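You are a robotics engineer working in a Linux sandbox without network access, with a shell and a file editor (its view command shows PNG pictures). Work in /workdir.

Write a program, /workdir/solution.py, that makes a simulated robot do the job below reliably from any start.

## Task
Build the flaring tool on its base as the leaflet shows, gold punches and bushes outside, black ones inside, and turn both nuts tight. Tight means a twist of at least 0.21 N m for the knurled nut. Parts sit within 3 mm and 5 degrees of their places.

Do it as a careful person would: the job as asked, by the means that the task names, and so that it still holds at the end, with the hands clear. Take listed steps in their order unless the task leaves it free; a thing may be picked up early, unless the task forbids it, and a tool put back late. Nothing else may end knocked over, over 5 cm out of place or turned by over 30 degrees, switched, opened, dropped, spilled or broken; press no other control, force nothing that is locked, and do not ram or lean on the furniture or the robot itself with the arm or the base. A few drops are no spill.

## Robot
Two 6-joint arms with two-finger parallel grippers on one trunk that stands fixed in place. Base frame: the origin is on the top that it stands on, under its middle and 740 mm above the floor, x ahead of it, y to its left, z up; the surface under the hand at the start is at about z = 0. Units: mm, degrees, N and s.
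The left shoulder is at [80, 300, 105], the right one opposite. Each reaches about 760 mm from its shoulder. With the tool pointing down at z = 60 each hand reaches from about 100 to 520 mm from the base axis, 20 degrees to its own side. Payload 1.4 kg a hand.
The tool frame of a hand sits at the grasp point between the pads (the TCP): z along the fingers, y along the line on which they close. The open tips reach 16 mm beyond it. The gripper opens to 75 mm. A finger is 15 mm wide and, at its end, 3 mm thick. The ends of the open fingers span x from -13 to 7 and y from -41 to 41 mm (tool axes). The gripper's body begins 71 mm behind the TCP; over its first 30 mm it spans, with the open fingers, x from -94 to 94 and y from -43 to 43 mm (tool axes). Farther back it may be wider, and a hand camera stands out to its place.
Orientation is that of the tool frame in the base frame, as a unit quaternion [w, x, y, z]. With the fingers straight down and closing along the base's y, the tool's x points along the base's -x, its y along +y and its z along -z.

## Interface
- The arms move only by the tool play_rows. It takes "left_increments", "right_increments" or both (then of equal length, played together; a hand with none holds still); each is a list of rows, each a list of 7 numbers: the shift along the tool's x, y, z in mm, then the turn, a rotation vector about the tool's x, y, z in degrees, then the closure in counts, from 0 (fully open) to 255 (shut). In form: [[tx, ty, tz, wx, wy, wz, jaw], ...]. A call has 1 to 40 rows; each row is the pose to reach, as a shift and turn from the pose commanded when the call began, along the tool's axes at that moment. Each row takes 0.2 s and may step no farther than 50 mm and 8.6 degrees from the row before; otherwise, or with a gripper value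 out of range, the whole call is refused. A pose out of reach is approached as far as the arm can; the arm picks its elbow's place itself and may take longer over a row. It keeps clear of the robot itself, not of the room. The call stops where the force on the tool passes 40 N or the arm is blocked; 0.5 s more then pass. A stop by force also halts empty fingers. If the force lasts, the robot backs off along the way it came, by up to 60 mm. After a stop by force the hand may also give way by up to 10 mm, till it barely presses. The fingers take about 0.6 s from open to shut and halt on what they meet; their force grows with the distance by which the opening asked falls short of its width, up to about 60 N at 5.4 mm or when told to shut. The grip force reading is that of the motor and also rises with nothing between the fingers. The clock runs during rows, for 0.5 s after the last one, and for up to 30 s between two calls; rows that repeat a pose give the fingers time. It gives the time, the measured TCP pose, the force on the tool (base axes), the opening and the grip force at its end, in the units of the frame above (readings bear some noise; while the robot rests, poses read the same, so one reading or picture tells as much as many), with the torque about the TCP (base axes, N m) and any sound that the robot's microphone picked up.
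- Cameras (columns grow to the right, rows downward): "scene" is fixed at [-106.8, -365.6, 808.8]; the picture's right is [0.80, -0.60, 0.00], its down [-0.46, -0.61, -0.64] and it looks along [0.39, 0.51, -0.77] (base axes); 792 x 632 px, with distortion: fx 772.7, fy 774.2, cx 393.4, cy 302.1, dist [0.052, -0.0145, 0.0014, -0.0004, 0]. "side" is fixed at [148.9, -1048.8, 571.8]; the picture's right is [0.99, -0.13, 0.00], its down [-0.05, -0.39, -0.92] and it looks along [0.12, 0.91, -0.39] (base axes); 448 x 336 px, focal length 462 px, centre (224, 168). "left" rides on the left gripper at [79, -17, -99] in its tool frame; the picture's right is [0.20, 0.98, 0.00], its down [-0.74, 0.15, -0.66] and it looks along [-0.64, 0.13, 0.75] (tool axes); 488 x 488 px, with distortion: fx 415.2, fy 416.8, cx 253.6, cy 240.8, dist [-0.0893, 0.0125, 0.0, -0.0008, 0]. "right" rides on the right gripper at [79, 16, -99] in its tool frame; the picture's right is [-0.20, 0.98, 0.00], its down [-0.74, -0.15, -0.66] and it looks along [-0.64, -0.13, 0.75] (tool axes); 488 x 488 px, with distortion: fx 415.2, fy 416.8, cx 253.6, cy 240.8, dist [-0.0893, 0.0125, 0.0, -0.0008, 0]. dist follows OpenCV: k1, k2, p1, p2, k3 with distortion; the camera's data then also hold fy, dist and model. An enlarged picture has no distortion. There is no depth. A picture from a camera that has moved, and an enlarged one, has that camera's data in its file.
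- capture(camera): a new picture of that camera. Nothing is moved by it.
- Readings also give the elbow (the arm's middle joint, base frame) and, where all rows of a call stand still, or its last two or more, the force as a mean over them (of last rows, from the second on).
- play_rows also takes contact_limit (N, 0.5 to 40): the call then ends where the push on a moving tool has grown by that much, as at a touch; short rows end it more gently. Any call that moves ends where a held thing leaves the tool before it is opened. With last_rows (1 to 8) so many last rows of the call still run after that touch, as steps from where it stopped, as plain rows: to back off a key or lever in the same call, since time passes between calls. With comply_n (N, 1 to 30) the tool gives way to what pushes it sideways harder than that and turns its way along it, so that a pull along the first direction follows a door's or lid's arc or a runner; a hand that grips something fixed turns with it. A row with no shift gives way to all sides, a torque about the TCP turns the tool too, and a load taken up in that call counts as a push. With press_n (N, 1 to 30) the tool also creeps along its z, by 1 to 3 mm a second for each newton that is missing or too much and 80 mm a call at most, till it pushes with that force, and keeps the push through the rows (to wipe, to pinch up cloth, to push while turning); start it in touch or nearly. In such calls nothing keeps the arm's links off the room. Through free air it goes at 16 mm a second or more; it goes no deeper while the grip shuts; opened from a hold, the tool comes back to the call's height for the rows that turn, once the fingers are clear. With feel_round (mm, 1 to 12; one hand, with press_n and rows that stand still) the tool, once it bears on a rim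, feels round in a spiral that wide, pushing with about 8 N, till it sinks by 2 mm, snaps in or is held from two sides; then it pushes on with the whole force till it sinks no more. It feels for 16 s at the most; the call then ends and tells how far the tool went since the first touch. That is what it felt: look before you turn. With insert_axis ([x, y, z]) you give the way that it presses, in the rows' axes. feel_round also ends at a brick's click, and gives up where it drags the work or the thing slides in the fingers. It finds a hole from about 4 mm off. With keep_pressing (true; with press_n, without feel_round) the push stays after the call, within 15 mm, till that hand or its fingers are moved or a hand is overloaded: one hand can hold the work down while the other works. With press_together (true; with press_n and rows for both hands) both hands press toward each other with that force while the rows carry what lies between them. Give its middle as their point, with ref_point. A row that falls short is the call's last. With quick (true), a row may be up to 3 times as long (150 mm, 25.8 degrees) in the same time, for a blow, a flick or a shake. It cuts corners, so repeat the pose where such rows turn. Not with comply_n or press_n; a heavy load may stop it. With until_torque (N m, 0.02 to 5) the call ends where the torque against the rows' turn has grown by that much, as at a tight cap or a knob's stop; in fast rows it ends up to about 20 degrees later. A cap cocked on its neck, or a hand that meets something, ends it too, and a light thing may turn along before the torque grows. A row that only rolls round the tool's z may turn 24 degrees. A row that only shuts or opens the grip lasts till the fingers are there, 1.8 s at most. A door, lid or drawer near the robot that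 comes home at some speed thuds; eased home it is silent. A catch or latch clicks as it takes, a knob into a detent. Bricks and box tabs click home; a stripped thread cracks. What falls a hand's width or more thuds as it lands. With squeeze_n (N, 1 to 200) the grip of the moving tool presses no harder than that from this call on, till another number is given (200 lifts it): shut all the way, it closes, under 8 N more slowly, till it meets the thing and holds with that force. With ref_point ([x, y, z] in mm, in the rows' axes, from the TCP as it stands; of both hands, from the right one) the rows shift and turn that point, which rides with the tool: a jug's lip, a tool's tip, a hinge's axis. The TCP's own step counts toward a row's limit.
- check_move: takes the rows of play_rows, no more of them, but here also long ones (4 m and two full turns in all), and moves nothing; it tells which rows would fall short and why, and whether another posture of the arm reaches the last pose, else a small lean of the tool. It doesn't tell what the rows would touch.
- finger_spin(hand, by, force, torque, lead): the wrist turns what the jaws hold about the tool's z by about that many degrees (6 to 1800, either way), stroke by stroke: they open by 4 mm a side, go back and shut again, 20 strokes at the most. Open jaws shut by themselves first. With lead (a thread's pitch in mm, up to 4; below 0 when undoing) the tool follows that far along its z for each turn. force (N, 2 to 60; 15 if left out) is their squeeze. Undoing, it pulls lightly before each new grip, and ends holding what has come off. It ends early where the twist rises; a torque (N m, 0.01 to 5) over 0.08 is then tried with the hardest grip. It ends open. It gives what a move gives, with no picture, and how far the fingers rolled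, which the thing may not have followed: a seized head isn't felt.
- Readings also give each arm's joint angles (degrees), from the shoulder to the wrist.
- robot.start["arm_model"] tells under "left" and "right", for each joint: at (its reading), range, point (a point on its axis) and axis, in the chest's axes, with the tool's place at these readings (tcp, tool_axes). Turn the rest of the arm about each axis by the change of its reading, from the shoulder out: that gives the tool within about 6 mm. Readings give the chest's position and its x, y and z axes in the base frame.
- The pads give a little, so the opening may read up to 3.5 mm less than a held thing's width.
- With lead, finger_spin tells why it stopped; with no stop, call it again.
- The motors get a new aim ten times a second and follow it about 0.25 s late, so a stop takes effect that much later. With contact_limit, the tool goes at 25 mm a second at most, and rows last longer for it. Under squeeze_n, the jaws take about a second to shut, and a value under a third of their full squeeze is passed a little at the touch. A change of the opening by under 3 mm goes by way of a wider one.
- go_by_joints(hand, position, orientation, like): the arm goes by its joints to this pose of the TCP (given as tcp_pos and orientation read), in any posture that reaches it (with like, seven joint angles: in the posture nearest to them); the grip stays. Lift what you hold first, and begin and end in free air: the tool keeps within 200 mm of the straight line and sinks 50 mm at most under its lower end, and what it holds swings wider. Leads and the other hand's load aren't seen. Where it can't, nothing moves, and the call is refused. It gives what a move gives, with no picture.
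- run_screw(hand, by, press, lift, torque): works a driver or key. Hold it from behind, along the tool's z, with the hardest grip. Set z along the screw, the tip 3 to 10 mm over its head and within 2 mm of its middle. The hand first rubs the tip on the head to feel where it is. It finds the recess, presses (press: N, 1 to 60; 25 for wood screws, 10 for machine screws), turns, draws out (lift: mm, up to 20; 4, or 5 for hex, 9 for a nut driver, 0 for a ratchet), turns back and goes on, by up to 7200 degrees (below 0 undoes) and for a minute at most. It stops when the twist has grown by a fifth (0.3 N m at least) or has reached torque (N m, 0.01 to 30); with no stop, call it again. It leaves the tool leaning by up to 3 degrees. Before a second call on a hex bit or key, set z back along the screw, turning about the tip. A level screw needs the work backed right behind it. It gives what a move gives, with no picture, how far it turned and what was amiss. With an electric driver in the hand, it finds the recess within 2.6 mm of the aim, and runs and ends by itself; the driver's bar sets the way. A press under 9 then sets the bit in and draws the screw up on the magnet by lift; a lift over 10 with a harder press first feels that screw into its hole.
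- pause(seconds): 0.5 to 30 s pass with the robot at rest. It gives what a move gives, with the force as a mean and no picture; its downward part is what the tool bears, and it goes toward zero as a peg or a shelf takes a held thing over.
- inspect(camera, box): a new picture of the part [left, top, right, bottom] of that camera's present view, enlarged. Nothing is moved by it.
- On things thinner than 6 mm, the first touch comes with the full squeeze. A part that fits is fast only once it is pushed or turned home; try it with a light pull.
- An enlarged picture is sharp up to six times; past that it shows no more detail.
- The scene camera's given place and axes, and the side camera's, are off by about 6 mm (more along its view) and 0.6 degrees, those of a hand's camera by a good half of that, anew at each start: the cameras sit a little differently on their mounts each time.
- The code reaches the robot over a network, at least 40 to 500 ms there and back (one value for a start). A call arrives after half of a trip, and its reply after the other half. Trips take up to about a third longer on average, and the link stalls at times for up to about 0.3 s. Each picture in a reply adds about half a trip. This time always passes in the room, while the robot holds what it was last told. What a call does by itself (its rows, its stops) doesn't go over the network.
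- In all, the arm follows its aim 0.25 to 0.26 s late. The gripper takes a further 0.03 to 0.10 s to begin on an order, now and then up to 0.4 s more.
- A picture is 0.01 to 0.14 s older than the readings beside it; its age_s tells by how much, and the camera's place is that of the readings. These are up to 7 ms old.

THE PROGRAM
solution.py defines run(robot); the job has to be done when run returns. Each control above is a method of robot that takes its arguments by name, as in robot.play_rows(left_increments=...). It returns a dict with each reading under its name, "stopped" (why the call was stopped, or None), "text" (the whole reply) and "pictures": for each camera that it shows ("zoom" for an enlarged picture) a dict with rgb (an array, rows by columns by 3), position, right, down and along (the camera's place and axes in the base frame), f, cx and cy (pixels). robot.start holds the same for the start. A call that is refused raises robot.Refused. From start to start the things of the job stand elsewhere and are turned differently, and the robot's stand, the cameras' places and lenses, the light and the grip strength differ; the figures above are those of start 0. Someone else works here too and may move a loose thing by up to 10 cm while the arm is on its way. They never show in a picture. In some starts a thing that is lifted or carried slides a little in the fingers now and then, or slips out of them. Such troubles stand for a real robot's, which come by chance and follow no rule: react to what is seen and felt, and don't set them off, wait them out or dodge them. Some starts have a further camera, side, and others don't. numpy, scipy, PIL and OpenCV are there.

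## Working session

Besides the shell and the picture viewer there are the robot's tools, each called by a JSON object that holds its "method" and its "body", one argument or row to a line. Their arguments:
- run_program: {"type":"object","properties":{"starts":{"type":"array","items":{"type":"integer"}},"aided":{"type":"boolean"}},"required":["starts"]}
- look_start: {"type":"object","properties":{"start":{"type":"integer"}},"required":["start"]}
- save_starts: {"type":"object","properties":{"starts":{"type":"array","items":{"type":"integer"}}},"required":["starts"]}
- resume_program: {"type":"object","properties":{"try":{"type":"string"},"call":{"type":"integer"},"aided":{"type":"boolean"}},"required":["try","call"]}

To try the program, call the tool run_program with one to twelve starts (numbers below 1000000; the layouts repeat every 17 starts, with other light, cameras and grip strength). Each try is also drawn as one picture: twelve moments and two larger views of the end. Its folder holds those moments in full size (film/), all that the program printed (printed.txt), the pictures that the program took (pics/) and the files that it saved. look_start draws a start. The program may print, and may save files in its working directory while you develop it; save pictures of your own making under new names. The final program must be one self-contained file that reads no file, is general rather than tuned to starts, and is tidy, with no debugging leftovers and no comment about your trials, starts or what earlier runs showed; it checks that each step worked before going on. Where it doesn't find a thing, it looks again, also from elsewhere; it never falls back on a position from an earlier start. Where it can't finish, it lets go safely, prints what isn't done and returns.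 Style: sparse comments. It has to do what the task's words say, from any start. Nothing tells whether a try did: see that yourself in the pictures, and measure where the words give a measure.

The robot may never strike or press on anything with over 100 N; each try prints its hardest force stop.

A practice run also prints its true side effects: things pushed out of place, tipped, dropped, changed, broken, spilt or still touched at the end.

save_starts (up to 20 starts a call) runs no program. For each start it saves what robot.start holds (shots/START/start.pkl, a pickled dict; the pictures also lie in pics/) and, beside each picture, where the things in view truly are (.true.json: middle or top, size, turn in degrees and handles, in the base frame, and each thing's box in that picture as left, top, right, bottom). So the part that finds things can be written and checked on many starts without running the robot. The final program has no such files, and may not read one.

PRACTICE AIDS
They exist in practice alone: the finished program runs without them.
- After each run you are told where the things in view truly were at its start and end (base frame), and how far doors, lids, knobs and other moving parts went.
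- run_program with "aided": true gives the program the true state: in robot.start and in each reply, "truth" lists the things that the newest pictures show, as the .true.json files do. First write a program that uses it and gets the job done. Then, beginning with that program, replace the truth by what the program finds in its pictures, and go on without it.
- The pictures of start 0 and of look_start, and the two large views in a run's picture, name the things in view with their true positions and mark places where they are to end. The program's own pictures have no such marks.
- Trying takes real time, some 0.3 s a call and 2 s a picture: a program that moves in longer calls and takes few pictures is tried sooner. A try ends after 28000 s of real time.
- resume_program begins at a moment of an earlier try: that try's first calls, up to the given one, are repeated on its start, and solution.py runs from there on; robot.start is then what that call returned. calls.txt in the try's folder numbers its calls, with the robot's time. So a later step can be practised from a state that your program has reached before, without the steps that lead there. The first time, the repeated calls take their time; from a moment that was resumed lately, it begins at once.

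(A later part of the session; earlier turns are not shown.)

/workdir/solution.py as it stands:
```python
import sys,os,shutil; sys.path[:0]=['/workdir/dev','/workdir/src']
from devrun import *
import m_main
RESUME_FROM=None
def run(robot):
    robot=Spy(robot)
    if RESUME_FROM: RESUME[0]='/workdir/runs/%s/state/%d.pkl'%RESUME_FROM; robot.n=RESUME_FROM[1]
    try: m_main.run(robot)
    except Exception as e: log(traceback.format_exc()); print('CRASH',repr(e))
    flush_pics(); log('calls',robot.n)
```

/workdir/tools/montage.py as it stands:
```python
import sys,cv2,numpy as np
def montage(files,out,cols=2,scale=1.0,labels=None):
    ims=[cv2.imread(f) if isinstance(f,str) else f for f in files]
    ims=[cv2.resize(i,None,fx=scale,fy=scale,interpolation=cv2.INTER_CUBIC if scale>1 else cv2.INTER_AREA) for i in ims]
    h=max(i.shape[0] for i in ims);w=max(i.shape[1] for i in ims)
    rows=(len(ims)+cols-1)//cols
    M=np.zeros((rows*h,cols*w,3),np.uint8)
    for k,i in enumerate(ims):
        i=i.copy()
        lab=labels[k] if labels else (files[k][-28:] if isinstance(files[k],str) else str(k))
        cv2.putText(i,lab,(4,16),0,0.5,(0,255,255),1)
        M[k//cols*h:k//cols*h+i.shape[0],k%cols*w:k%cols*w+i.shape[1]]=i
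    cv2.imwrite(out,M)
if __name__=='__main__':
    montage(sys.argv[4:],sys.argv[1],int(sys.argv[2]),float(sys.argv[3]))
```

View /workdir/viz/m.png

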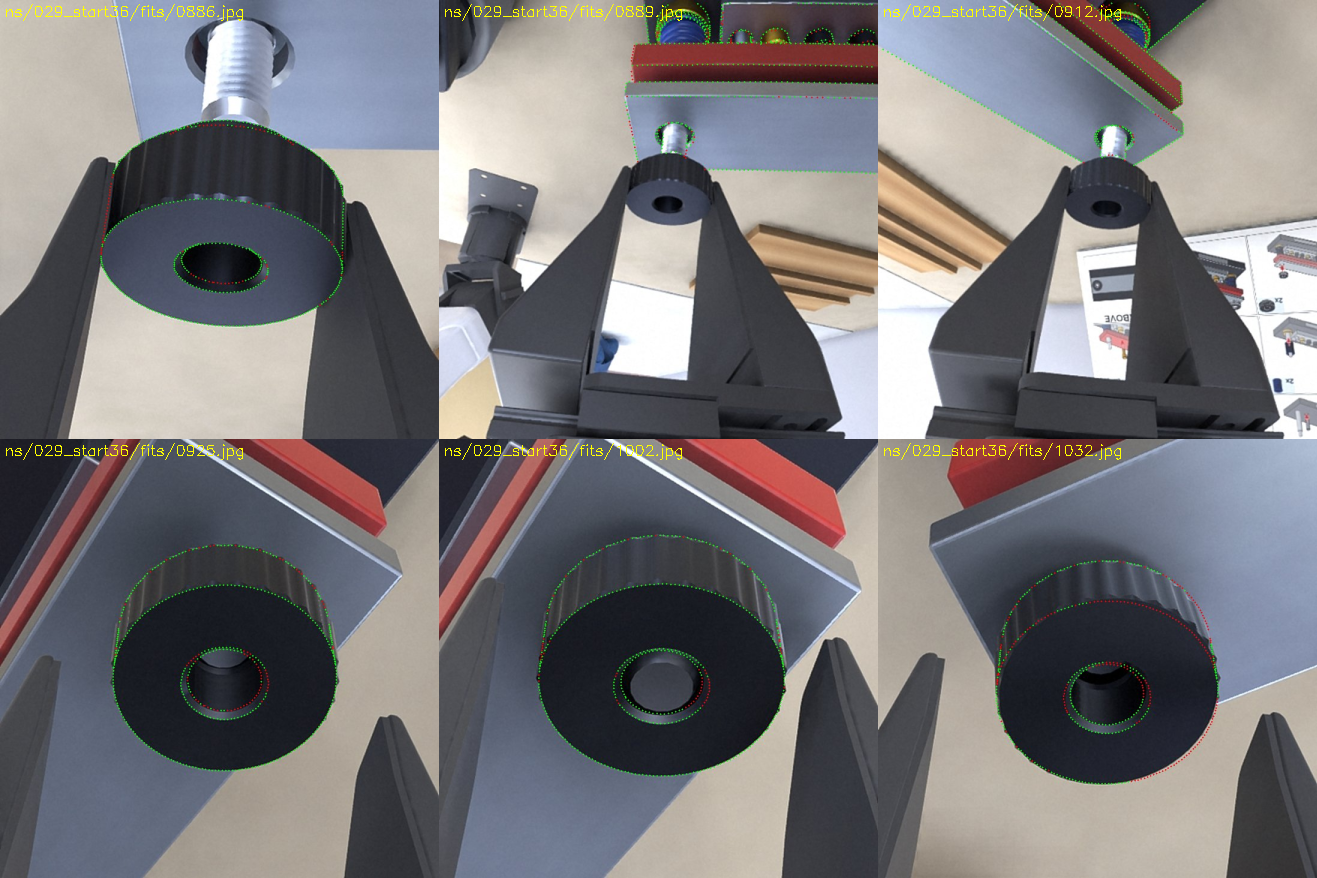

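```bash
cd /workdir; cut -c1-200 runs/024_start14/log.txt | grep -v "fit#" | head -60; cat runs/024_start14/solution.py | head -50; ls runs | grep -v "^02[789]" | tr '\n' ' '
```

```text
  81  693    STOP play_rows 433 stopped in row 9 (left hand): the force on the tool changed by as much as was asked; the commanded pose now lies on the row's line, as far along as the tool got
  81  693 down 433 [279.7  95.7 126.7] [-34.6   4.5 100.4  75.3   0.2 -97.8] [0.0, 0.1, -0.9] [0.12, 0.14, -0.02] 31.0
  81  693 [280.2  96.2 110.7]
  81  693 span 235 [ -34.4    4.    99.8   77.1    0.7 -104.4]
 104  699 first 434 [281.4  96.5 125.9] [-50.    9.   95.3  76.5   1.5  76.3] [1.0, -3.6, 4.1] [0.12, -0.03, 0.07] 31.0
 110  706 nut [280.3  96.7 109.7] 0.2106375769906796
 116  712 grip 441 [280.2  96.7 131.4] [ -34.3    4.   100.    77.     0.7 -104.4] [1.9, -2.1, -0.5] [-0.02, 0.06, -0.03] 30.6
 143  719 turned 442 [280.6  96.2 130. ] [-50.    2.7 101.3  76.8   0.9 114.2] [2.2, -2.5, 3.2] [-0.07, -0.07, 0.08] 30.4
 143  719    off [ 0.3 -0.5 -1.2]
 149  728 nut [280.5  96.6 108.8] 0.22908444179418475
 153  731 grip 447 [280.7  96.9 129.8] [ -34.2    4.1  100.2   76.6    0.6 -104. ] [0.1, -0.7, 0.2] [0.04, -0.03, 0.03] 30.6
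 178  739 turned 448 [280.9  96.3 128.9] [-49.9   2.6 101.7  76.4   1.  114.6] [0.4, -1.1, 1.6] [0.03, -0.04, 0.05] 30.4
 178  739    off [ 0.3 -0.3 -1.4]
 186  748 nut [280.7  97.  107.8] 0.39839952866235484
 190  751 grip 453 [280.5  96.9 128.4] [ -34.3    4.1  100.5   76.4    0.6 -104.1] [-2.6, 2.7, -0.1] [0.01, -0.01, -0.01] 30.9
 218  758 turned 454 [280.3  96.3 127.6] [-49.9   2.5 102.1  76.1   1.1 114.7] [-1.0, -0.6, -0.9] [0.02, -0.08, 0.03] 30.9
 218  758    off [-0.5 -0.7 -1.7]
 224  767 nut [280.1  96.2 106.8] 0.356416221861181
 227  771 grip 460 [280.2  96.3 128.8] [ -34.4    4.1  100.5   76.4    0.7 -104.3] [-3.1, 1.4, -0.2] [-0.1, -0.08, 0.03] 31.0
 253  778 turned 461 [280.7  96.  127.3] [-50.1   2.7 102.   76.1   0.8 114.3] [1.9, -2.8, 2.8] [-0.19, -0.06, 0.05] 31.0
 253  778    off [ 0.6 -0.2 -1. ]
 259  787 nut [280.2  96.1 105.9] 0.4788880417735922
 262  790 grip 466 [280.   96.1 127.2] [ -34.4    4.1  100.8   76.     0.7 -104.2] [0.2, -1.0, -0.8] [0.08, 0.02, 0.03] 31.0
 286  797 turned 467 [281.2  96.2 126.1] [-50.1   2.8 102.2  75.8   0.7 114.4] [0.5, -3.2, 2.7] [-0.1, -0.11, 0.07] 31.0
 286  797    off [ 1.   0.1 -1.3]
 292  806 nut [279.9  96.2 104.9] 0.410690581974139
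 294  809 grip 472 [280.2  95.7 125.9] [ -34.4    4.   101.3   75.5    0.8 -104.4] [-0.9, -0.2, -0.3] [0.07, 0.1, 0.0] 30.7
 321  816 turned 473 [281.6  96.3 125. ] [-50.    2.6 102.7  75.3   0.7 114.6] [-3.6, 3.4, -0.1] [-0.22, -0.24, 0.06] 30.6
 321  816    off [ 1.7  0.1 -1.5]
 327  825 nut [280.7  97.1 103.9] 0.28958399984201777
 330  828 grip 478 [280.6  96.9 124.9] [ -34.2    3.9  101.6   75.3    0.8 -104. ] [-1.0, 0.3, 0.4] [-0.02, -0.05, 0.01] 30.6
 357  835 turned 479 [280.7  96.5 124. ] [-49.9   2.5 103.   75.2   1.  114.7] [0.6, -2.9, 2.2] [-0.15, 0.0, 0.06] 30.6
 357  835    off [-0.1 -0.7 -1.4]
 364  844 nut [280.2  96.3 103.2] 0.4464645422503009
 368  848 grip 485 [279.9  95.8 125. ] [ -34.5    4.   101.4   75.4    0.7 -104.3] [0.0, -0.1, 1.5] [-0.05, -0.01, 0.05] 30.9
 395  856 turned 486 [280.8  96.  124. ] [-50.    2.7 102.7  75.3   0.8 114.4] [1.9, -2.5, 1.5] [-0.21, -0.1, 0.11] 30.7
 395  856    off [ 0.6 -0.2 -0.7]
 401  864 nut [280.   96.2 102.2] 0.6130221776441632
 404  867 grip 491 [280.3  96.2 123.1] [ -34.4    4.1  101.7   75.1    0.7 -104.3] [-0.3, 0.3, -0.9] [0.01, -0.04, 0.01] 31.0
 420  872    STOP play_rows 492 stopped in row 17 (left hand): the torque grew by the amount asked; the commanded pose is now the measured one
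 420  872 turned 492 [281.7  94.7 123.4] [-43.   16.8  86.5  76.9   0.3   1.7] [2.3, -1.7, 2.2] [0.03, 0.02, -0.06] 30.4
 420  872    off [ 2.  -1.5 -0.3]
 426  874 pause 493 [281.7  94.7 123.4] [-43.   16.8  86.5  76.9   0.3   1.7] [2.5, -0.9, 1.5] [-0.01, 0.03, 0.0] 30.4
 431  880 nut [280.6  96.4 102.2] 0.8368747276795975
 434  884 grip 499 [279.8  96.  123.8] [ -34.4    3.8  101.9   75.     0.8 -104.4] [0.5, 0.4, 0.0] [-0.09, 0.04, -0.04] 30.7
 442  886    STOP play_rows 500 stopped in row 6 (left hand): the torque grew by the amount asked; the commanded pose is now the measured one
 442  886 turned 500 [281.2  96.9 123.7] [-34.2   9.   96.2  76.    0.7 -76.2] [3.0, -1.7, 2.0] [0.05, -0.04, -0.09] 30.7
 442  886    off [0.5 0.6 0. ]
 447  888 pause 501 [281.1  96.9 123.7] [-34.2   9.   96.2  76.    0.7 -76.2] [2.3, -1.9, 1.1] [0.03, 0.03, -0.05] 30.7
 450  892 nut [280.   95.8 102. ] 0.8264156848786016
 453  895 grip 506 [280.2  96.2 123.4] [ -34.4    3.9  101.9   75.     0.7 -104.9] [0.6, 1.1, 0.4] [0.02, 0.01, 0.02] 30.7
 461  897    STOP play_rows 507 stopped in row 6 (left hand): the torque grew by the amount asked; the commanded pose is now the measured one
 461  897 turned 507 [281.   97.  123.6] [-34.3   8.6  96.6  75.9   0.3 -78.3] [3.5, -2.3, 1.5] [0.04, 0.04, -0.13] 30.6
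 461  897    off [1.  1.4 0.1]
 468  899 pause 508 [280.9  97.  123.6] [-34.3   8.6  96.6  75.9   0.3 -78.3] [3.0, -1.6, 2.1] [0.12, 0.1, -0.08] 30.6
import sys; sys.path.insert(0,'/workdir/dev')
from devrun import *
from k_skills import *
def run(robot):
    robot=Spy(robot); robot.n=432
    b=load('/workdir/runs/023_start14/state/432.pkl')
    try:
        arm=b.arms[0]; nut=arm.held; G=shift(z=11)@DOWN@shift(z=-NUT.grip)
        def st(tag): log(tag,robot.n,arm.pose[:3,3],arm.q,arm.reply['left_contact_force'],arm.reply['left_moment'],arm.width)
        arm.slide(shift(z=-9)@arm.pose,1.5,contact_limit=10); st('down')
        nut.T=arm.pose@arm.grasp; log(nut.T[:3,3])
        centre=nut.T[:3,3].copy()
        yaws=np.arange(0,360,5.0); T=shift(*centre)@turn(2,yaws)@inv(G); q=arm.solve(T); ok=arm.slack(q)>4
        k0=np.argmin(np.where(ok,q[:,5],999)); span=5*(ok.sum()-1); log('span',span,q[k0])
        first=arm.pose
        def arc(T0,c,deg,drop):
            n=int(abs(deg)/4)+1
            return arm.solve(np.array([shift(*c)@shift(z=-drop*f)@turn(2,-deg*f)@shift(*-c)@T0 for f in np.arange(1,n+1)/n]))
        arm.follow(arc(first,centre,190,1.0),hold=0,until_torque=0.4); st('first')
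        for k in range(22):
            arm.set_jaws(43)
            now=arm.pose; back=(yaws[k0]-heading((now@G)[:2,0]))%360
            arm.follow(arc(now,centre,-back,0),hold=2)
            view=arm.look_at(nut); view.mask[:]=0
            f=Fit(view,[nut],(1.5,1.5,2,0.5,0.5,0.1),arm.hand_solids(view.tool)+b.room(),search=5); nut.T=f.T; centre=nut.T[:3,3].copy(); log('nut',centre,angle(nut.T[:3,2],UP))
            T0=shift(*centre)@turn(2,yaws[k0])@inv(G)
            arm.slide(T0,4); arm.settle(T0,1.0,2)
            arm.set_jaws(0,squeeze_n=30); st('grip')
            r=arm.follow(arc(T0,centre,span,1.5*span/360),hold=0,until_torque=0.4); st('turned')
            log('   off',(arm.pose@G)[:3,3]-centre); save(b)
            if r:
                arm.take(robot.pause(seconds=1)); st('pause')
                N=N+1 if 'N' in dir() else 1
                if N>=3: break
    except Exception: log(traceback.format_exc())
    finally: flush_pics()
002_start1 003_start10 004_start10 005_start10 006_start10 007_start10 008_start10 009_start10 010_start10 011_start0 011_start1 011_start2 011_start3 011_start4 011_start5 011_start6 011_start7 011_start8 012_start1 013_start1 014_start13 014_start14 014_start15 014_start3 014_start4 014_start9 015_start1 016_start1 017_start0 017_start16 018_start0 019_start0 020_start0 021_start1 022_start0 022_start14 022_start6 023_start14 024_start14 025_start14 026_start17 026_start18 026_start19 026_start20 026_start21 026_start22 
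```

```bash
cd /workdir; cut -c1-200 runs/025_start14/log.txt | head -40; cat runs/025_start14/solution.py | head -50; cat runs/025_start14/printed.txt | head; tail -5 runs/025_start14/calls.txt | cut -c1-300
```

```text
 377  900 grip 509 [280.8  96.8 123.5] yaw -136.1 aim -131.5 -131.6 [0.1, 0.1, 1.1] [0.01, -0.04, 0.0] 30.6 26.9
 380  901 step 510 [280.8  96.7 123.4] yaw -136.2 aim -133.6 -131.7 [-5.5, 2.8, -0.4] [-0.18, -0.27, 0.28] 30.6 27.6
 384  902 step 511 [281.   96.4 123.7] yaw -137.5 aim -135.6 -133.0 [3.3, -2.1, 3.0] [0.07, -0.06, 0.5] 30.6 28.0
 387  903 step 512 [281.   96.6 123.4] yaw -139.2 aim -137.6 -134.7 [-3.3, 2.2, 0.6] [0.08, -0.02, 0.44] 30.7 28.6
 390  903 step 513 [281.2  96.7 123.4] yaw -141.5 aim -139.6 -137.0 [-3.5, 1.7, 0.5] [0.06, -0.02, 0.46] 30.9 30.1
 393  904 step 514 [281.6  96.9 123.5] yaw -143.6 aim -141.6 -139.1 [-1.9, 1.0, 0.4] [0.06, -0.04, 0.33] 31.0 30.4
 396  905 step 515 [281.8  96.9 123.4] yaw -146.0 aim -143.6 -141.5 [-6.4, 3.7, 0.1] [-0.12, -0.19, 0.34] 31.0 31.1
 400  906 step 516 [281.6  96.6 123.6] yaw -148.0 aim -145.6 -143.5 [3.2, -2.5, 3.9] [0.01, -0.05, 0.34] 31.0 30.3
 403  908 step 517 [281.8  96.8 123.5] yaw -150.1 aim -147.6 -145.5 [-1.0, -0.3, -0.2] [0.12, 0.0, 0.31] 31.0 30.8
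 407  909 step 518 [281.8  96.6 123.5] yaw -152.5 aim -149.6 -147.9 [-5.2, 2.7, -0.2] [-0.05, -0.12, 0.27] 31.0 30.3
 410  909 step 519 [282.3  96.8 123.4] yaw -154.7 aim -151.6 -150.2 [-5.0, 2.9, 0.1] [-0.05, -0.14, 0.24] 30.9 29.5
 417  912 grip 522 [281.7  96.7 123.5] yaw -155.7 aim -151.6 -151.1 [-2.6, 2.0, 0.8] [0.04, 0.02, 0.06] 30.6 50.8
 420  913 step 523 [282.1  97.  123.4] yaw -155.8 aim -153.1 -151.3 [-7.2, 3.9, 0.3] [-0.33, -0.42, 0.37] 30.6 51.0
 424  914 step 524 [282.   96.5 123.7] yaw -157.3 aim -155.1 -152.8 [2.2, -2.0, 1.8] [0.07, -0.06, 0.35] 30.6 51.3
 427  915 step 525 [282.5  96.7 123.5] yaw -159.8 aim -157.1 -155.3 [-3.7, 4.0, 1.0] [-0.03, 0.03, 0.26] 30.2 51.4
 430  916 step 526 [282.8  96.5 123.6] yaw -161.0 aim -159.1 -156.4 [-5.0, 3.7, 0.1] [-0.17, -0.09, 0.4] 30.1 50.9
 434  917 step 527 [282.3  96.4 123.7] yaw -162.6 aim -161.1 -158.1 [-4.6, 4.2, -0.1] [-0.17, -0.19, 0.46] 30.1 51.0
 438  918 step 528 [282.3  96.1 123.7] yaw -163.9 aim -163.1 -159.4 [1.4, 1.8, 0.3] [-0.26, -0.09, 0.73] 30.1 50.7
 442  919 step 529 [282.5  96.  123.6] yaw -165.0 aim -165.1 -160.5 [-3.4, 4.4, -1.0] [-0.21, -0.03, 0.76] 30.1 50.6
 445  920 step 530 [282.6  96.1 123.6] yaw -166.3 aim -167.1 -161.8 [-2.4, 4.6, 0.0] [-0.23, -0.04, 0.92] 30.2 51.5
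 449  921 step 531 [282.9  95.6 123.7] yaw -167.6 aim -169.1 -163.1 [-2.7, 5.9, -0.3] [-0.32, -0.16, 0.98] 30.2 50.9
 452  922 step 532 [283.3  95.4 123.7] yaw -169.6 aim -171.1 -165.0 [-3.4, 3.3, 0.0] [0.05, -0.13, 1.02] 30.6 51.5
import sys; sys.path.insert(0,'/workdir/dev')
from devrun import *
from k_skills import *
def run(robot):
    robot=Spy(robot); robot.n=507
    b=load('/workdir/runs/024_start14/state/507.pkl')
    try:
        arm=b.arms[0]; nut=arm.held; G=shift(z=11)@DOWN@shift(z=-NUT.grip); centre=nut.T[:3,3].copy(); arm.lose_track()
        def st(tag): log(tag,robot.n,arm.pose[:3,3],'yaw',heading(arm.pose[:2,0]).round(1),'aim',heading(chain(arm.aim)[-1][:2,0]).round(1),heading(chain(arm.read)[-1][:2,0]).round(1),arm.reply['left_contact_force'],arm.reply['left_moment'],arm.width,arm.reply['left_finger_force'])
        def arc(T0,c,deg,n):
            return [arm.as_read(q) for q in arm.solve(np.array([shift(*c)@turn(2,-deg*f)@shift(*-c)@T0 for f in np.arange(1,n+1)/n]))]
        for sq in (30,200):
            arm.set_jaws(43); arm.set_jaws(0,squeeze_n=sq); st('grip'); T0=arm.pose; A=arc(T0,centre,20,10)
            for a in A:
                arm.play([a]); st('step')
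            arm.look()
    except Exception: log(traceback.format_exc())
    finally: flush_pics()
529 919.5 s play_rows
530 920.4 s play_rows
531 921.4 s play_rows
532 922.4 s play_rows
533 922.6 s capture
```

View /workdir/runs/025_start14/film.png

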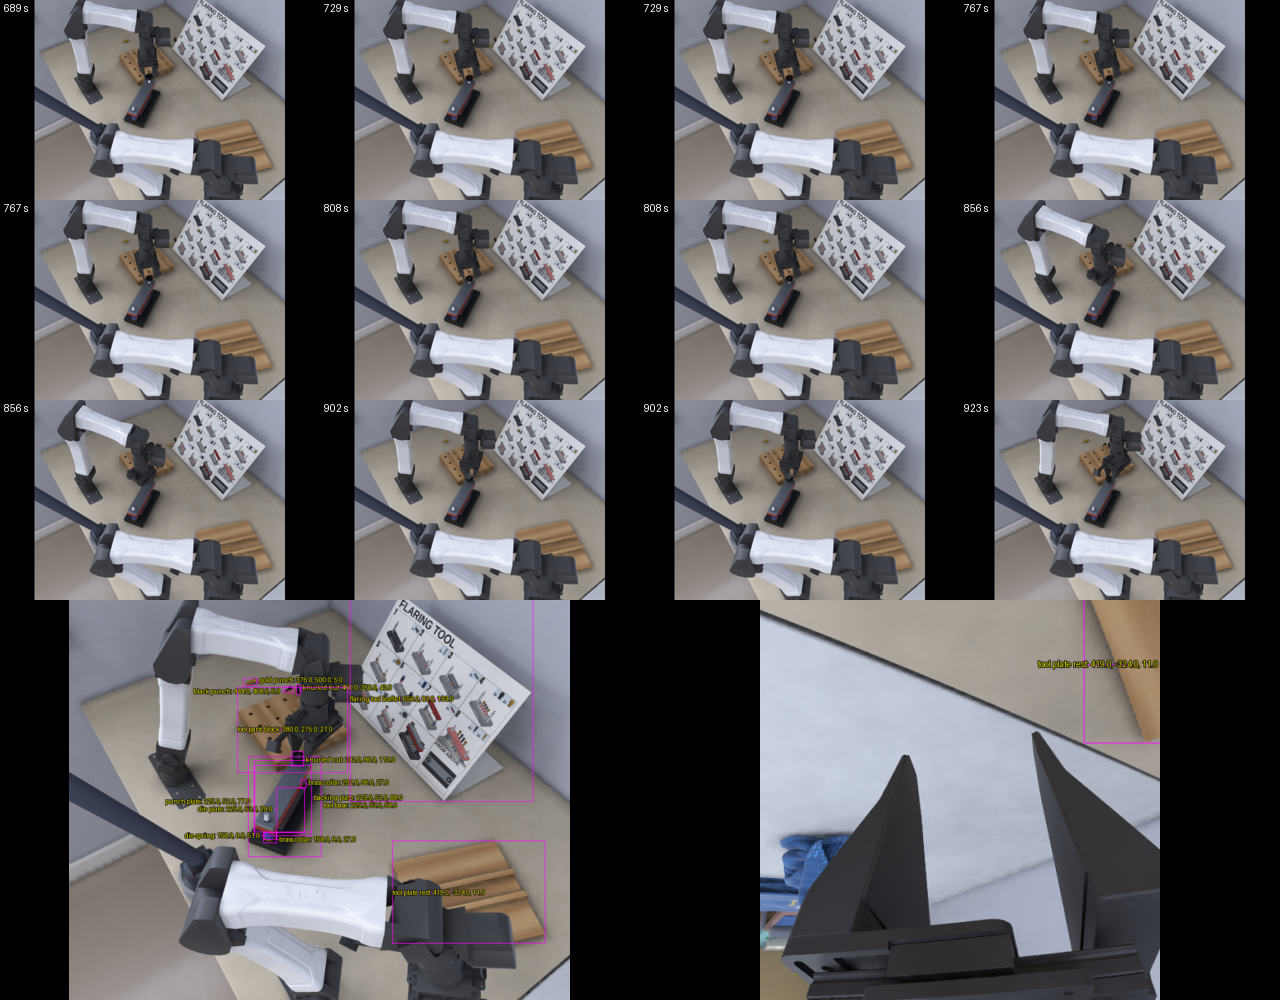

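```bash
cd /workdir; grep -h "TEXT" runs/029_start*/log.txt | cut -c1-160 | awk '{$1=$2=$4="";print}' | cut -c1-70 | sort | uniq -c | sort -rn | head; awk '/== dowel/{f=1} f' runs/029_start34/log.txt | cut -c1-170 | head -120
```

```text
 163  197 == dowel left [338.2 505.2  20. ] seat 3 [ 0. -0.  3. -0. -0.  0.]
 168  207    fit#84 dowel         sup 0.95 sc 0.49 n 209 [-0.8  0.1 -0.  -0.1  0.   0. ] [0.3 0.2 0.6]
 170  209    fit#86 dowel         sup 0.91 sc 0.51 n 272 [-0.5  0.5 -0.  -0.  -0.   0. ] [0.2 0.2 0.5]
 174  217   at [-0.3 -0.6  0.3 -0.   0.1  0.1]
 176  219   grip 8.5
 179  222    fit#95 dowel         sup 0.93 sc 0.56 n 170 [-0.6  0.1 -0.2  0.  -0.1  0. ] [0.3 0.1 0.5]
 179  222   place 1.8761140106987941 0.0 [-55.6   8.7 115.7  56.2   0.8  89.9]
 189  233    fit#98 dowel         sup 0.97 sc 0.47 n 140 [ 0.2 -0.  -0.2 -0.1  0.  -0. ] [0.4 0.1 0.6]
 190  233    fit#99 base          sup 0.05 sc 0.02 n 355 [-2.2 -2.4  0.3 -0.  -0.  -0.1] [0.7 1.  1. ]
 190  233 SETBACK the base is not where it was
 196  240    fit#102 dowel         sup 0.94 sc 0.52 n 169 [ 0.   0.   0.  -0.1 -0.  -0. ] [0.3 0.1 0.5]
 202  247    fit#104 dowel         sup 0.79 sc 0.36 n 169 [-0.   0.  -0.   0.  -0.1  0. ] [0.4 0.1 0.5]
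 204  251    STOP play_rows 105 stopped in row 5 (left hand): the force on the tool passed its limit at 42 N (the readings are from after the stop); the commanded pose is
 205  252    STOP play_rows 106 stopped in row 3 (left hand): the force on the tool changed by as much as was asked; the commanded pose now lies on the row's line, as far
 208  257    fit#110 dowel         sup 0.06 sc 0.04 n 191 [-0.1 11.8  0.  -0.   0.   0. ] [0.7 0.5 0.7]
 208  257 SETBACK the dowel did not stay where it was put
 230  266    fit#114 base          sup 0.29 sc 0.12 n 253 [-6.7 -0.6  0.  -0.   0.  -0.3] [1.  1.1 1. ]
 230  266    fit#114 base          sup 0.83 sc 0.46 n 241 [-20.1 -23.7  -0.1  -0.   -0.  -19.9] [0.5 0.6 1. ]
 233  280    fit#131 base          sup 0.87 sc 0.48 n 457 [-2.6  0.   0.  -0.   0.  -0.1] [0.2 0.1 0.2]
 236  285    fit#133 base          sup 0.64 sc 0.32 n 542 [-1.7 -0.6  0.1  0.   0.   0.1] [0.2 0.1 0.2]
 236  285    fit#114 board         sup 0.95 sc 0.47 n 572 [-0.1 -0.2  0.2 -0.  -0.   0.1] [0.3 0.3 1. ]
 239  291    fit#135 base          sup 0.91 sc 0.54 n 459 [ 3.5 -1.6  0.2 -0.1  0.1 -0.4] [0.5 0.3 0.3]
 239  291    fit#135 dowel         sup 0.73 sc 0.46 n 22 [ -0.    0.  -23.6   0.   -0.    0. ] [0.3 0.3 0.7]
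 244  297    fit#137 base          sup 0.91 sc 0.56 n 468 [ 2.5 -1.1 -0.2 -0.   0.1 -0.4] [0.2 0.3 0.3]
 244  297    fit#137 dowel         sup 0.69 sc 0.48 n 19 [ -0.    0.  -23.3  -0.   -0.    0. ] [0.3 0.3 0.8]
 248  304    fit#139 base          sup 0.75 sc 0.43 n 498 [ 4.   2.1  0.3 -0.1  0.2 -0.2] [0.2 0.2 0.3]
 248  304    fit#139 dowel         sup 0.69 sc 0.45 n 22 [ -0.   -0.  -23.6   0.   -0.    0. ] [0.3 0.3 0.7]
 251  310    fit#141 base          sup 0.92 sc 0.53 n 483 [ 4.6 -1.5  0.1 -0.1 -0.1 -0.3] [0.2 0.2 0.2]
 251  310    fit#141 dowel         sup 0.82 sc 0.47 n 16 [ -0.    0.  -23.7  -0.   -0.    0. ] [0.3 0.3 0.7]
 256  315    fit#143 base          sup 0.92 sc 0.57 n 559 [ 2.5 -0.3 -0.3 -0.1 -0.1 -0. ] [0.2 0.2 0.2]
 256  315    fit#143 dowel         sup 0.70 sc 0.49 n 23 [  0.    0.  -23.6  -0.    0.   -0. ] [0.3 0.3 0.6]
 260  324    fit#145 base          sup 0.89 sc 0.48 n 686 [ 4.4  0.1  0.  -0.2  0.1 -0.4] [0.2 0.1 0.2]
 260  324    fit#145 dowel         sup 0.74 sc 0.44 n 23 [ -0.   -0.  -23.5   0.   -0.    0. ] [0.3 0.3 0.7]
 260  324    fit#116 dowel         sup 0.25 sc 0.13 n 51 [ 0.7 -1.4  0.   0.   0.   0. ] [0.8 0.9 1. ]
 260  324    fit#116 dowel         sup 0.30 sc 0.17 n 70 [-3.6  5.7 -0.1  0.2 -0.1 -8.3] [0.7 0.6 1. ]
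 260  324    fit#116 dowel         sup 0.24 sc 0.13 n 71 [-2.7  5.3 -0.1 -0.   0.  -4.2] [0.9 0.7 1. ]
 260  324    fit#116 dowel         sup 0.18 sc 0.08 n 72 [ 4.2  1.9 -0.1 -0.1  0.3  3.7] [0.8 1.5 1. ]
 260  324    fit#116 dowel         sup 0.14 sc 0.08 n 74 [ 3.8  1.6 -0.1 -0.1  0.3  3.7] [0.8 1.  1. ]
 261  324    fit#116 dowel         sup 0.07 sc 0.05 n 72 [-0.9 -0.5  0.  -0.   0.  -0. ] [2.  1.3 1. ]
 261  324    fit#116 dowel         sup 0.00 sc 0.00 n 52 [0. 0. 0. 0. 0. 0.] [4. 4. 1.]
 261  324    fit#116 dowel         sup 0.04 sc 0.02 n 72 [-1.5 -1.6  0.  -0.   0.   0. ] [1.9 1.4 1. ]
 261  324    fit#116 dowel         sup 0.00 sc 0.00 n 56 [0. 0. 0. 0. 0. 0.] [4. 4. 1.]
 261  324    fit#122 dowel         sup 0.66 sc 0.33 n 71 [ 0.7  1.2 -0.1  0.1  0.3 -0.1] [0.5 0.5 1. ]
 261  324    fit#122 dowel         sup 0.68 sc 0.31 n 68 [ 0.9  1.2 -0.1  0.   0.1  0.4] [0.5 0.5 1. ]
 261  324       pin dowel [193.1 -76.1   4.9] 1.01 tilt 90 165
 261  324    fit#122 dowel         sup 0.28 sc 0.14 n 53 [-1.5  4.7 -0.1  0.2 -0.1 -0. ] [0.9 0.8 1. ]
 261  324    fit#122 dowel         sup 0.23 sc 0.12 n 54 [-2.   5.  -0.1  0.  -0.  -2. ] [1.  0.8 1. ]
 261  324    fit#122 dowel         sup 0.15 sc 0.08 n 70 [ 0.5  0.5 -0.   0.  -0.1 -0.3] [0.9 1.9 1. ]
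 261  324    fit#122 dowel         sup 0.10 sc 0.05 n 73 [ 3.6  0.4 -0.1 -0.   0.1  0.7] [2.1 0.8 1. ]
 261  324    fit#122 dowel         sup 0.19 sc 0.11 n 72 [-5.5  3.2  0.  -0.  -0.  -0. ] [1.3 1.4 1. ]
 261  324    fit#123 dowel         sup 0.29 sc 0.17 n 70 [-1.6  3.  -0.  -0.1  0.1 13.9] [0.6 0.8 1. ]
 262  324    fit#123 dowel         sup 0.38 sc 0.19 n 72 [-1.5  3.  -0.  -0.1  0.1 14. ] [0.6 0.8 1. ]
 262  324    fit#123 dowel         sup 0.09 sc 0.05 n 72 [-0.8 -0.4  0.  -0.   0.  -0. ] [1.8 1.1 1. ]
 262  324    fit#123 dowel         sup 0.00 sc 0.00 n 52 [0. 0. 0. 0. 0. 0.] [4. 4. 1.]
 262  324    fit#123 dowel         sup 0.02 sc 0.01 n 72 [ 0.3 -0.8  0.  -0.  -0.   0. ] [3.8 2.  1. ]
 262  324    fit#123 dowel         sup 0.00 sc 0.00 n 56 [0. 0. 0. 0. 0. 0.] [4. 4. 1.]
 263  324    fit#128 dowel         sup 0.69 sc 0.33 n 71 [ 0.5  1.2 -0.1  0.1  0.3 -0. ] [0.4 0.5 1. ]
 263  324    fit#128 dowel         sup 0.63 sc 0.32 n 68 [ 0.6  1.2 -0.1  0.1  0.2  0.4] [0.5 0.5 1. ]
 263  324       pin dowel [193.  -76.1   4.9] 1.03 tilt 90 165
 263  324    fit#128 dowel         sup 0.02 sc 0.01 n 72 [ 0.1 -0.2  0.  -0.  -0.   0. ] [3.8 2.  1. ]
 263  324    fit#128 dowel         sup 0.07 sc 0.04 n 72 [-1.1 -0.5  0.  -0.   0.  -0. ] [2.  1.3 1. ]
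 263  324    fit#128 dowel         sup 0.00 sc 0.00 n 56 [0. 0. 0. 0. 0. 0.] [4. 4. 1.]
 263  324    fit#128 dowel         sup 0.00 sc 0.00 n 52 [0. 0. 0. 0. 0. 0.] [4. 4. 1.]
 263  324   missing ['dowel'] [785, 745, 520]
 268  334    fit#148 dowel         sup 0.60 sc 0.34 n 60 [ 2.2  3.7  0.  -0.1 -0.2  1.6] [0.5 0.3 1. ]
 268  334    fit#148 dowel         sup 0.60 sc 0.28 n 63 [ 0.9  3.   0.  -0.  -0.  -1.7] [0.5 0.4 1. ]
 268  334       pin dowel [194.9 -73.1   5. ] 1.0 tilt 90 167
 268  334   missing [] [785, 745, 520]
 268  334 checkpoint 148
 268  334 == dowel left [287.  242.7  20. ] seat 2 [ 0.  0.  3.  0. -0. -0.]
 271  341    fit#151 dowel         sup 0.83 sc 0.41 n 209 [-1.   0.1 -0.1  0.1 -0.1 -0. ] [0.3 0.1 0.6]
 273  344    fit#153 dowel         sup 0.80 sc 0.43 n 274 [ 0.2 -0.2 -0.1 -0.1  0.1  0. ] [0.3 0.1 0.5]
 274  348   at [ 0.3 -0.6 -0.2  0.1 -0.  -0.1]
 276  350   grip 8.5
 278  353    fit#159 dowel         sup 0.81 sc 0.37 n 166 [-0.7  0.1 -0.1 -0.1  0.1  0. ] [0.4 0.1 0.5]
 278  353   place 2.8599337792106114 0.0 [-64.1   9.7 114.3  56.7   1.  101.3]
 284  360    fit#161 dowel         sup 0.90 sc 0.45 n 167 [-0.  -0.   0.1  0.1 -0.  -0. ] [0.4 0.1 0.5]
 285  360    fit#162 base          sup 0.88 sc 0.46 n 660 [ 2.3 -0.   0.  -0.1 -0.  -0.5] [0.1 0.1 0.2]
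 288  363    fit#164 base          sup 0.85 sc 0.46 n 606 [ 3.6  0.5  0.1 -0.1 -0.  -0.2] [0.1 0.1 0.2]
 292  370   at gate 16 [ 0.3 -1.1  0.6]
 293  372   probe [-0.9  0.1 -0. ] [0.1, -1.0, 0.8]
 295  374   home [-0.5  0.1  0.4] [0.1, -1.1, 4.4]
 298  378    fit#175 base          sup 0.84 sc 0.43 n 608 [-0.8 -0.   0.5 -0.2 -0.  -0.1] [0.1 0.1 0.2]
 298  378    fit#175 dowel         sup 0.87 sc 0.50 n 60 [ 0.  -0.  -0.2 -0.  -0.  -0. ] [0.3 0.2 0.7]
 298  378 checkpoint 175
 298  378 == dowel right [194.9 -73.1   5. ] seat 10 [ 0. -0. 13. -0. 60. -0.]
 304  392    fit#178 dowel         sup 0.56 sc 0.29 n 181 [-2.6 -3.1  0.  -0.  -0.   0. ] [0.1 0.1 0.5]
 306  394    fit#180 dowel         sup 0.92 sc 0.46 n 236 [ 0.1 -1.5  0.1 -0.  -0.1 -0.1] [0.1 0.1 0.3]
 309  403   at [ 1.4 -0.2 -0.6 -0.3  0.5  0. ]
 310  405   grip 8.5
 313  407    fit#189 dowel         sup 0.95 sc 0.56 n 165 [-1.2 -0.   0.2  0.1 -0.2 -0.1] [0.1 0.1 0.3]
 313  407   place 9.286275635563472 0.0 [ 61.2   9.3 130.1  -1.7 -47.7 -38.6]
 319  415    fit#191 dowel         sup 0.97 sc 0.63 n 167 [ 0.2  0.1 -0.1 -0.  -0.3  0. ] [0.1 0.1 0.3]
 320  415    fit#192 base          sup 0.89 sc 0.56 n 427 [-2.4  1.9  0.8 -0.   0.1 -0.3] [0.4 0.6 0.3]
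 322  418    fit#194 base          sup 0.91 sc 0.57 n 450 [-3.2  2.1  0.8 -0.1  0.1 -0.2] [0.4 0.6 0.2]
 328  425   at gate 16 [0.2 0.2 0.5]
 329  427   probe [-2.2  6.4  6.5] [-0.1, -0.8, 6.5]
 331  429   place 9.108606663033896 0.0 [ 61.3   9.3 129.8  -1.1 -47.4 -38.8]
 333  431    fit#203 dowel         sup 0.90 sc 0.57 n 169 [ 0.3 -0.   0.2  0.  -0.  -0. ] [0.1 0.1 0.3]
 334  431    fit#204 base          sup 0.92 sc 0.56 n 420 [-1.3  1.5  1.2  0.   0.  -0.5] [0.4 0.6 0.3]
 336  434    fit#206 base          sup 0.90 sc 0.55 n 444 [-3.   2.   0.7 -0.   0.1 -0.2] [0.4 0.6 0.2]
 341  441   at gate 16 [0.7 0.8 0.4]
 343  443   probe [-2.   1.7  5.5] [0.9, -9.1, 11.5]
 344  445   place 9.080646455485427 0.0 [ 61.3   9.2 129.7  -1.  -47.4 -38.8]
 346  447    fit#215 dowel         sup 0.89 sc 0.56 n 172 [ 0.5  0.  -0.5 -0.   1.3  0. ] [0.1 0.1 0.3]
 348  447    fit#216 base          sup 0.94 sc 0.58 n 425 [-1.3  1.4  1.1 -0.   0.  -0.5] [0.4 0.5 0.2]
 349  450    fit#218 base          sup 0.93 sc 0.57 n 449 [-2.3  1.6  0.7 -0.   0.1 -0.3] [0.4 0.6 0.2]
 353  456   at gate 16 [-0.4  0.2  0.5]
 354  458   probe [-2.7  1.7  5.3] [2.6, -7.3, 10.8]
 356  460 SETBACK the dowel cannot be fitted as it is held
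 360  465    fit#228 dowel         sup 0.85 sc 0.48 n 173 [ 0.2 -0.2 -0.7  0.1  2.7 -0.2] [0.2 0.1 0.3]
 362  465 SETBACK no place to lay down the dowel
 367  472    fit#232 dowel         sup 0.84 sc 0.55 n 172 [ 0.2  0.  -0.2 -0.   1.6  0. ] [0.2 0.1 0.3]
 368  472 SETBACK no place to lay down the dowel
 372  478    fit#236 dowel         sup 0.87 sc 0.55 n 171 [ 0.1  0.  -0.2 -0.1  0.9  0.2] [0.2 0.1 0.3]
 374  478 SETBACK no place to lay down the dowel
 378  484    fit#240 dowel         sup 0.90 sc 0.58 n 171 [ 0.1  0.  -0.1 -0.   0.6  0. ] [0.2 0.1 0.3]
 380  484 SETBACK no place to lay down the dowel
 386  491    fit#244 dowel         sup 0.90 sc 0.57 n 172 [ 0.   0.  -0.1 -0.   0.3  0. ] [0.2 0.1 0.3]
 387  491 SETBACK no place to lay down the dowel
```

```bash
cd /workdir; grep -n -A6 "== gold punch\|== black punch" runs/029_start48/log.txt | cut -c1-170 | head -90; python3 tools/montage.py viz/m.png 4 0.5 runs/029_start48/fits/{0581,0583,0628,0630,0675,0677,0722,0724}.jpg
```

```text
429: 536  610 == gold punch left [369.5 500.1   4.9] seat 5 [-0. -0. 11. -0. 75.  0.]
430- 542  621    fit#434 gold punch    sup 0.68 sc 0.34 n 243 [-1.3  0.6 -0.1 -0.  -0.1  3.2] [0.2 0.1 0.5]
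431- 542  621   colour gold punch [np.float64(0.94), np.float64(0.0)]
432- 544  623    fit#436 gold punch    sup 0.73 sc 0.36 n 343 [-1.   1.5  0.  -0.  -0.2  0.3] [0.1 0.  0.4]
433- 546  626   at [-0.5 -0.1 -0.3 -0.2 -0.2  0.2]
434- 548  628   grip 10.5
435- 550  630    fit#442 gold punch    sup 0.73 sc 0.43 n 304 [ 0.3  0.4 -0.1 -0.1  1.8  0.4] [0.2 0.1 0.4]
--
472: 628  692 == black punch left [435.1 407.1   5. ] seat 10 [ 0. -0. 11. -0. 80.  0.]
473- 633  700    fit#501 black punch   sup 0.68 sc 0.32 n 246 [ 0.9  1.   0.1  0.  -0.2 -0.2] [0.2 0.1 0.5]
474- 633  700   colour black punch [np.float64(0.0), np.float64(0.98)]
475- 634  702    fit#503 black punch   sup 0.74 sc 0.36 n 343 [-0.2  1.3  0.1  0.1 -0.5  0.2] [0.2 0.1 0.3]
476- 635  704   at [-0.1  0.1 -0.1 -0.3  0.7  0. ]
477- 637  706   grip 10.5
478- 639  708    fit#508 black punch   sup 0.61 sc 0.38 n 304 [-0.1  0.1 -0.1  0.  -1.1 -0.2] [0.3 0.1 0.4]
--
517: 741  785 == black punch left [621.1 352.3   4.8] [330.  450.    2.5] 13 [ -0.  -0.  13.   0. -60.  -0.]
518- 746  794    fit#581 black punch   sup 0.64 sc 0.33 n 216 [ 3.2  6.5 -0.   0.1 -0.   1.5] [0.3 0.5 0.6]
519- 746  794   colour black punch [np.float64(0.0), np.float64(0.89)]
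520- 747  796    fit#583 black punch   sup 0.15 sc 0.09 n 291 [-1.4  1.2 -0.  -0.1  0.  -6.3] [0.3 0.7 0.6]
521- 747  796 SETBACK the black punch is not where it was
522- 788  830    fit#617 base          sup 0.83 sc 0.45 n 505 [ 1.3  1.1 -0.1  0.   0.   0.1] [0.7 0.9 0.9]
523- 788  830    fit#617 board         sup 0.96 sc 0.51 n 274 [-0.2 -0.5  0.2  0.  -0.   0.1] [0.9 1.3 0.9]
--
590: 810  856 == black punch left [620.5 353.5   4.9] [355.  450.    2.5] 12 [  0.  -0.  13.  -0. -65.  -0.]
591- 813  864    fit#628 black punch   sup 0.78 sc 0.46 n 73 [ 2.6  2.   0.1  0.1 -0.  -0.5] [0.2 0.7 0.7]
592- 814  864   colour black punch [np.float64(0.0), np.float64(0.88)]
593- 815  865    fit#630 black punch   sup 0.11 sc 0.06 n 290 [ 6.   7.   0.2 -0.2  0.  -9.1] [0.4 0.9 0.7]
594- 815  865 SETBACK the black punch is not where it was
595- 849  900    fit#664 base          sup 0.82 sc 0.44 n 505 [ 1.2  1.1 -0.1  0.   0.   0.1] [0.7 0.9 0.9]
596- 849  900    fit#664 board         sup 0.97 sc 0.51 n 274 [-0.2 -0.5  0.2  0.  -0.   0.1] [0.9 1.3 0.9]
--
663: 873  926 == black punch left [620.5 353.3   4.9] [405.  450.    2.5] 13 [ -0.  -0.  13.  -0. -60.  -0.]
664- 876  935    fit#675 black punch   sup 0.68 sc 0.35 n 109 [ 4.5  4.5  0.1  0.2 -0.1 -0.4] [0.3 0.7 0.7]
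665- 876  935   colour black punch [np.float64(0.0), np.float64(0.98)]
666- 878  936    fit#677 black punch   sup 0.06 sc 0.04 n 289 [ 4.4 -1.3  0.  -0.1  0.  -7.8] [0.5 0.9 0.7]
667- 878  936 SETBACK the black punch is not where it was
668- 912  969    fit#711 base          sup 0.83 sc 0.44 n 505 [ 1.2  1.1 -0.1  0.   0.   0.1] [0.7 0.9 0.9]
669- 912  969    fit#711 board         sup 0.96 sc 0.51 n 274 [-0.2 -0.5  0.2  0.  -0.   0.1] [0.9 1.3 0.9]
--
737: 933  995 == black punch left [620.6 353.4   4.9] [405.  450.    2.5] 18 [ -0.  -0.  11.   0. -70.   0.]
738- 936 1002    fit#722 black punch   sup 0.76 sc 0.39 n 198 [ 3.6  2.5 -0.1 -0.   0.   0.1] [0.2 0.4 0.6]
739- 936 1002   colour black punch [np.float64(0.0), np.float64(0.96)]
740- 937 1003    fit#724 black punch   sup 0.00 sc 0.00 n 0 [0. 0. 0. 0. 0. 0.] [5.  5.  0.7]
741- 937 1003 SETBACK the black punch is not where it was
742- 970 1037    fit#759 base          sup 0.82 sc 0.44 n 505 [ 1.2  1.1 -0.1  0.   0.   0.1] [0.7 0.9 0.9]
743- 970 1037    fit#759 board         sup 0.96 sc 0.51 n 274 [-0.2 -0.5  0.2  0.  -0.   0.1] [0.9 1.3 0.9]
--
815: 993 1063 == black punch left [620.3 354.    4.9] [330.  450.    2.5] 20 [ -0.  -0.  11.   0. -65.  -0.]
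816- 996 1072    fit#770 black punch   sup 0.76 sc 0.39 n 219 [ 2.8  1.5 -0.1  0.  -0.  -0.7] [0.2 0.4 0.5]
817- 996 1072   colour black punch [np.float64(0.0), np.float64(0.96)]
818- 998 1073    fit#772 black punch   sup 0.48 sc 0.23 n 296 [ 0.   3.5  0.2  1.  -0.4  0.3] [0.3 0.7 0.6]
819-1000 1079   at [ 2.4  0.3 -4.   0.   0.7  0.1]
820-1001 1081   grip 10.5
821-1003 1083    fit#781 black punch   sup 0.48 sc 0.27 n 203 [-0.7  0.1 -0.2 -0.3 -0.9 -0.6] [0.4 0.1 0.5]
--
826:1013 1096 == black punch left [319.  467.    4.8] seat 2 [-0.  0. 11.  0. 75.  0.]
827-1017 1104    fit#791 black punch   sup 0.69 sc 0.39 n 247 [-1.3  0.5 -0.   0.2  0.1 -0.4] [0.1 0.1 0.5]
828-1017 1104   colour black punch [np.float64(0.0), np.float64(0.95)]
829-1018 1105    fit#793 black punch   sup 0.70 sc 0.37 n 342 [ 0.1 -0.5  0.1  0.3  0.2 -0.1] [0.1 0.1 0.3]
830-1020 1110   at [-0.4  0.6  0.2  0.2  0.  -0. ]
831-1021 1112   grip 10.5
832-1023 1114    fit#801 black punch   sup 0.78 sc 0.45 n 310 [ 1.6  0.1  0.3 -0.  -1.   0.1] [0.2 0.1 0.3]
--
871:1112 1196 == gold punch left [558.2 333.9   5. ] [355.  450.    2.5] 6 [  0.  -0.  11.  -0. -90.  -0.]
872-1116 1206    fit#878 gold punch    sup 0.85 sc 0.42 n 218 [ 0.2  1.5 -0.1  0.2  0.1  0.5] [0.1 0.2 0.6]
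873-1116 1206   colour gold punch [np.float64(0.93), np.float64(0.0)]
874-1117 1207    fit#880 gold punch    sup 0.81 sc 0.44 n 299 [-0.4  1.4  0.1 -0.2 -0.   0. ] [0.1 0.2 0.5]
875-1120 1213   at [ 1.3  1.5 -0.8 -0.2  0.6 -0.1]
876-1121 1215   grip 10.5
877-1124 1217    fit#889 gold punch    sup 0.88 sc 0.57 n 175 [ 0.4 -0.  -0.2 -0.  -1.1  0.6] [0.3 0.1 0.5]
--
881:1134 1230 == gold punch left [338.9 458.6   4.9] seat 4 [-0. -0. 13. -0. 50. -0.]
882-1138 1237    fit#899 gold punch    sup 0.75 sc 0.40 n 202 [-0.6 -0.3 -0.1  0.1  0.1 -0.2] [0.1 0.1 0.6]
883-1138 1237   colour gold punch [np.float64(0.93), np.float64(0.0)]
884-1139 1239    fit#901 gold punch    sup 0.80 sc 0.42 n 324 [-0.2 -0.3  0.   0.   0.   0.2] [0.1 0.1 0.4]
885-1142 1245   at [ 1.2  0.5 -0.1 -0.1  0.5  0.1]
886-1143 1247   grip 10.5
887-1145 1249    fit#910 gold punch    sup 0.90 sc 0.54 n 270 [ 1.2  0.2  0.9 -0.5 -1.9  0.6] [0.2 0.1 0.3]
```

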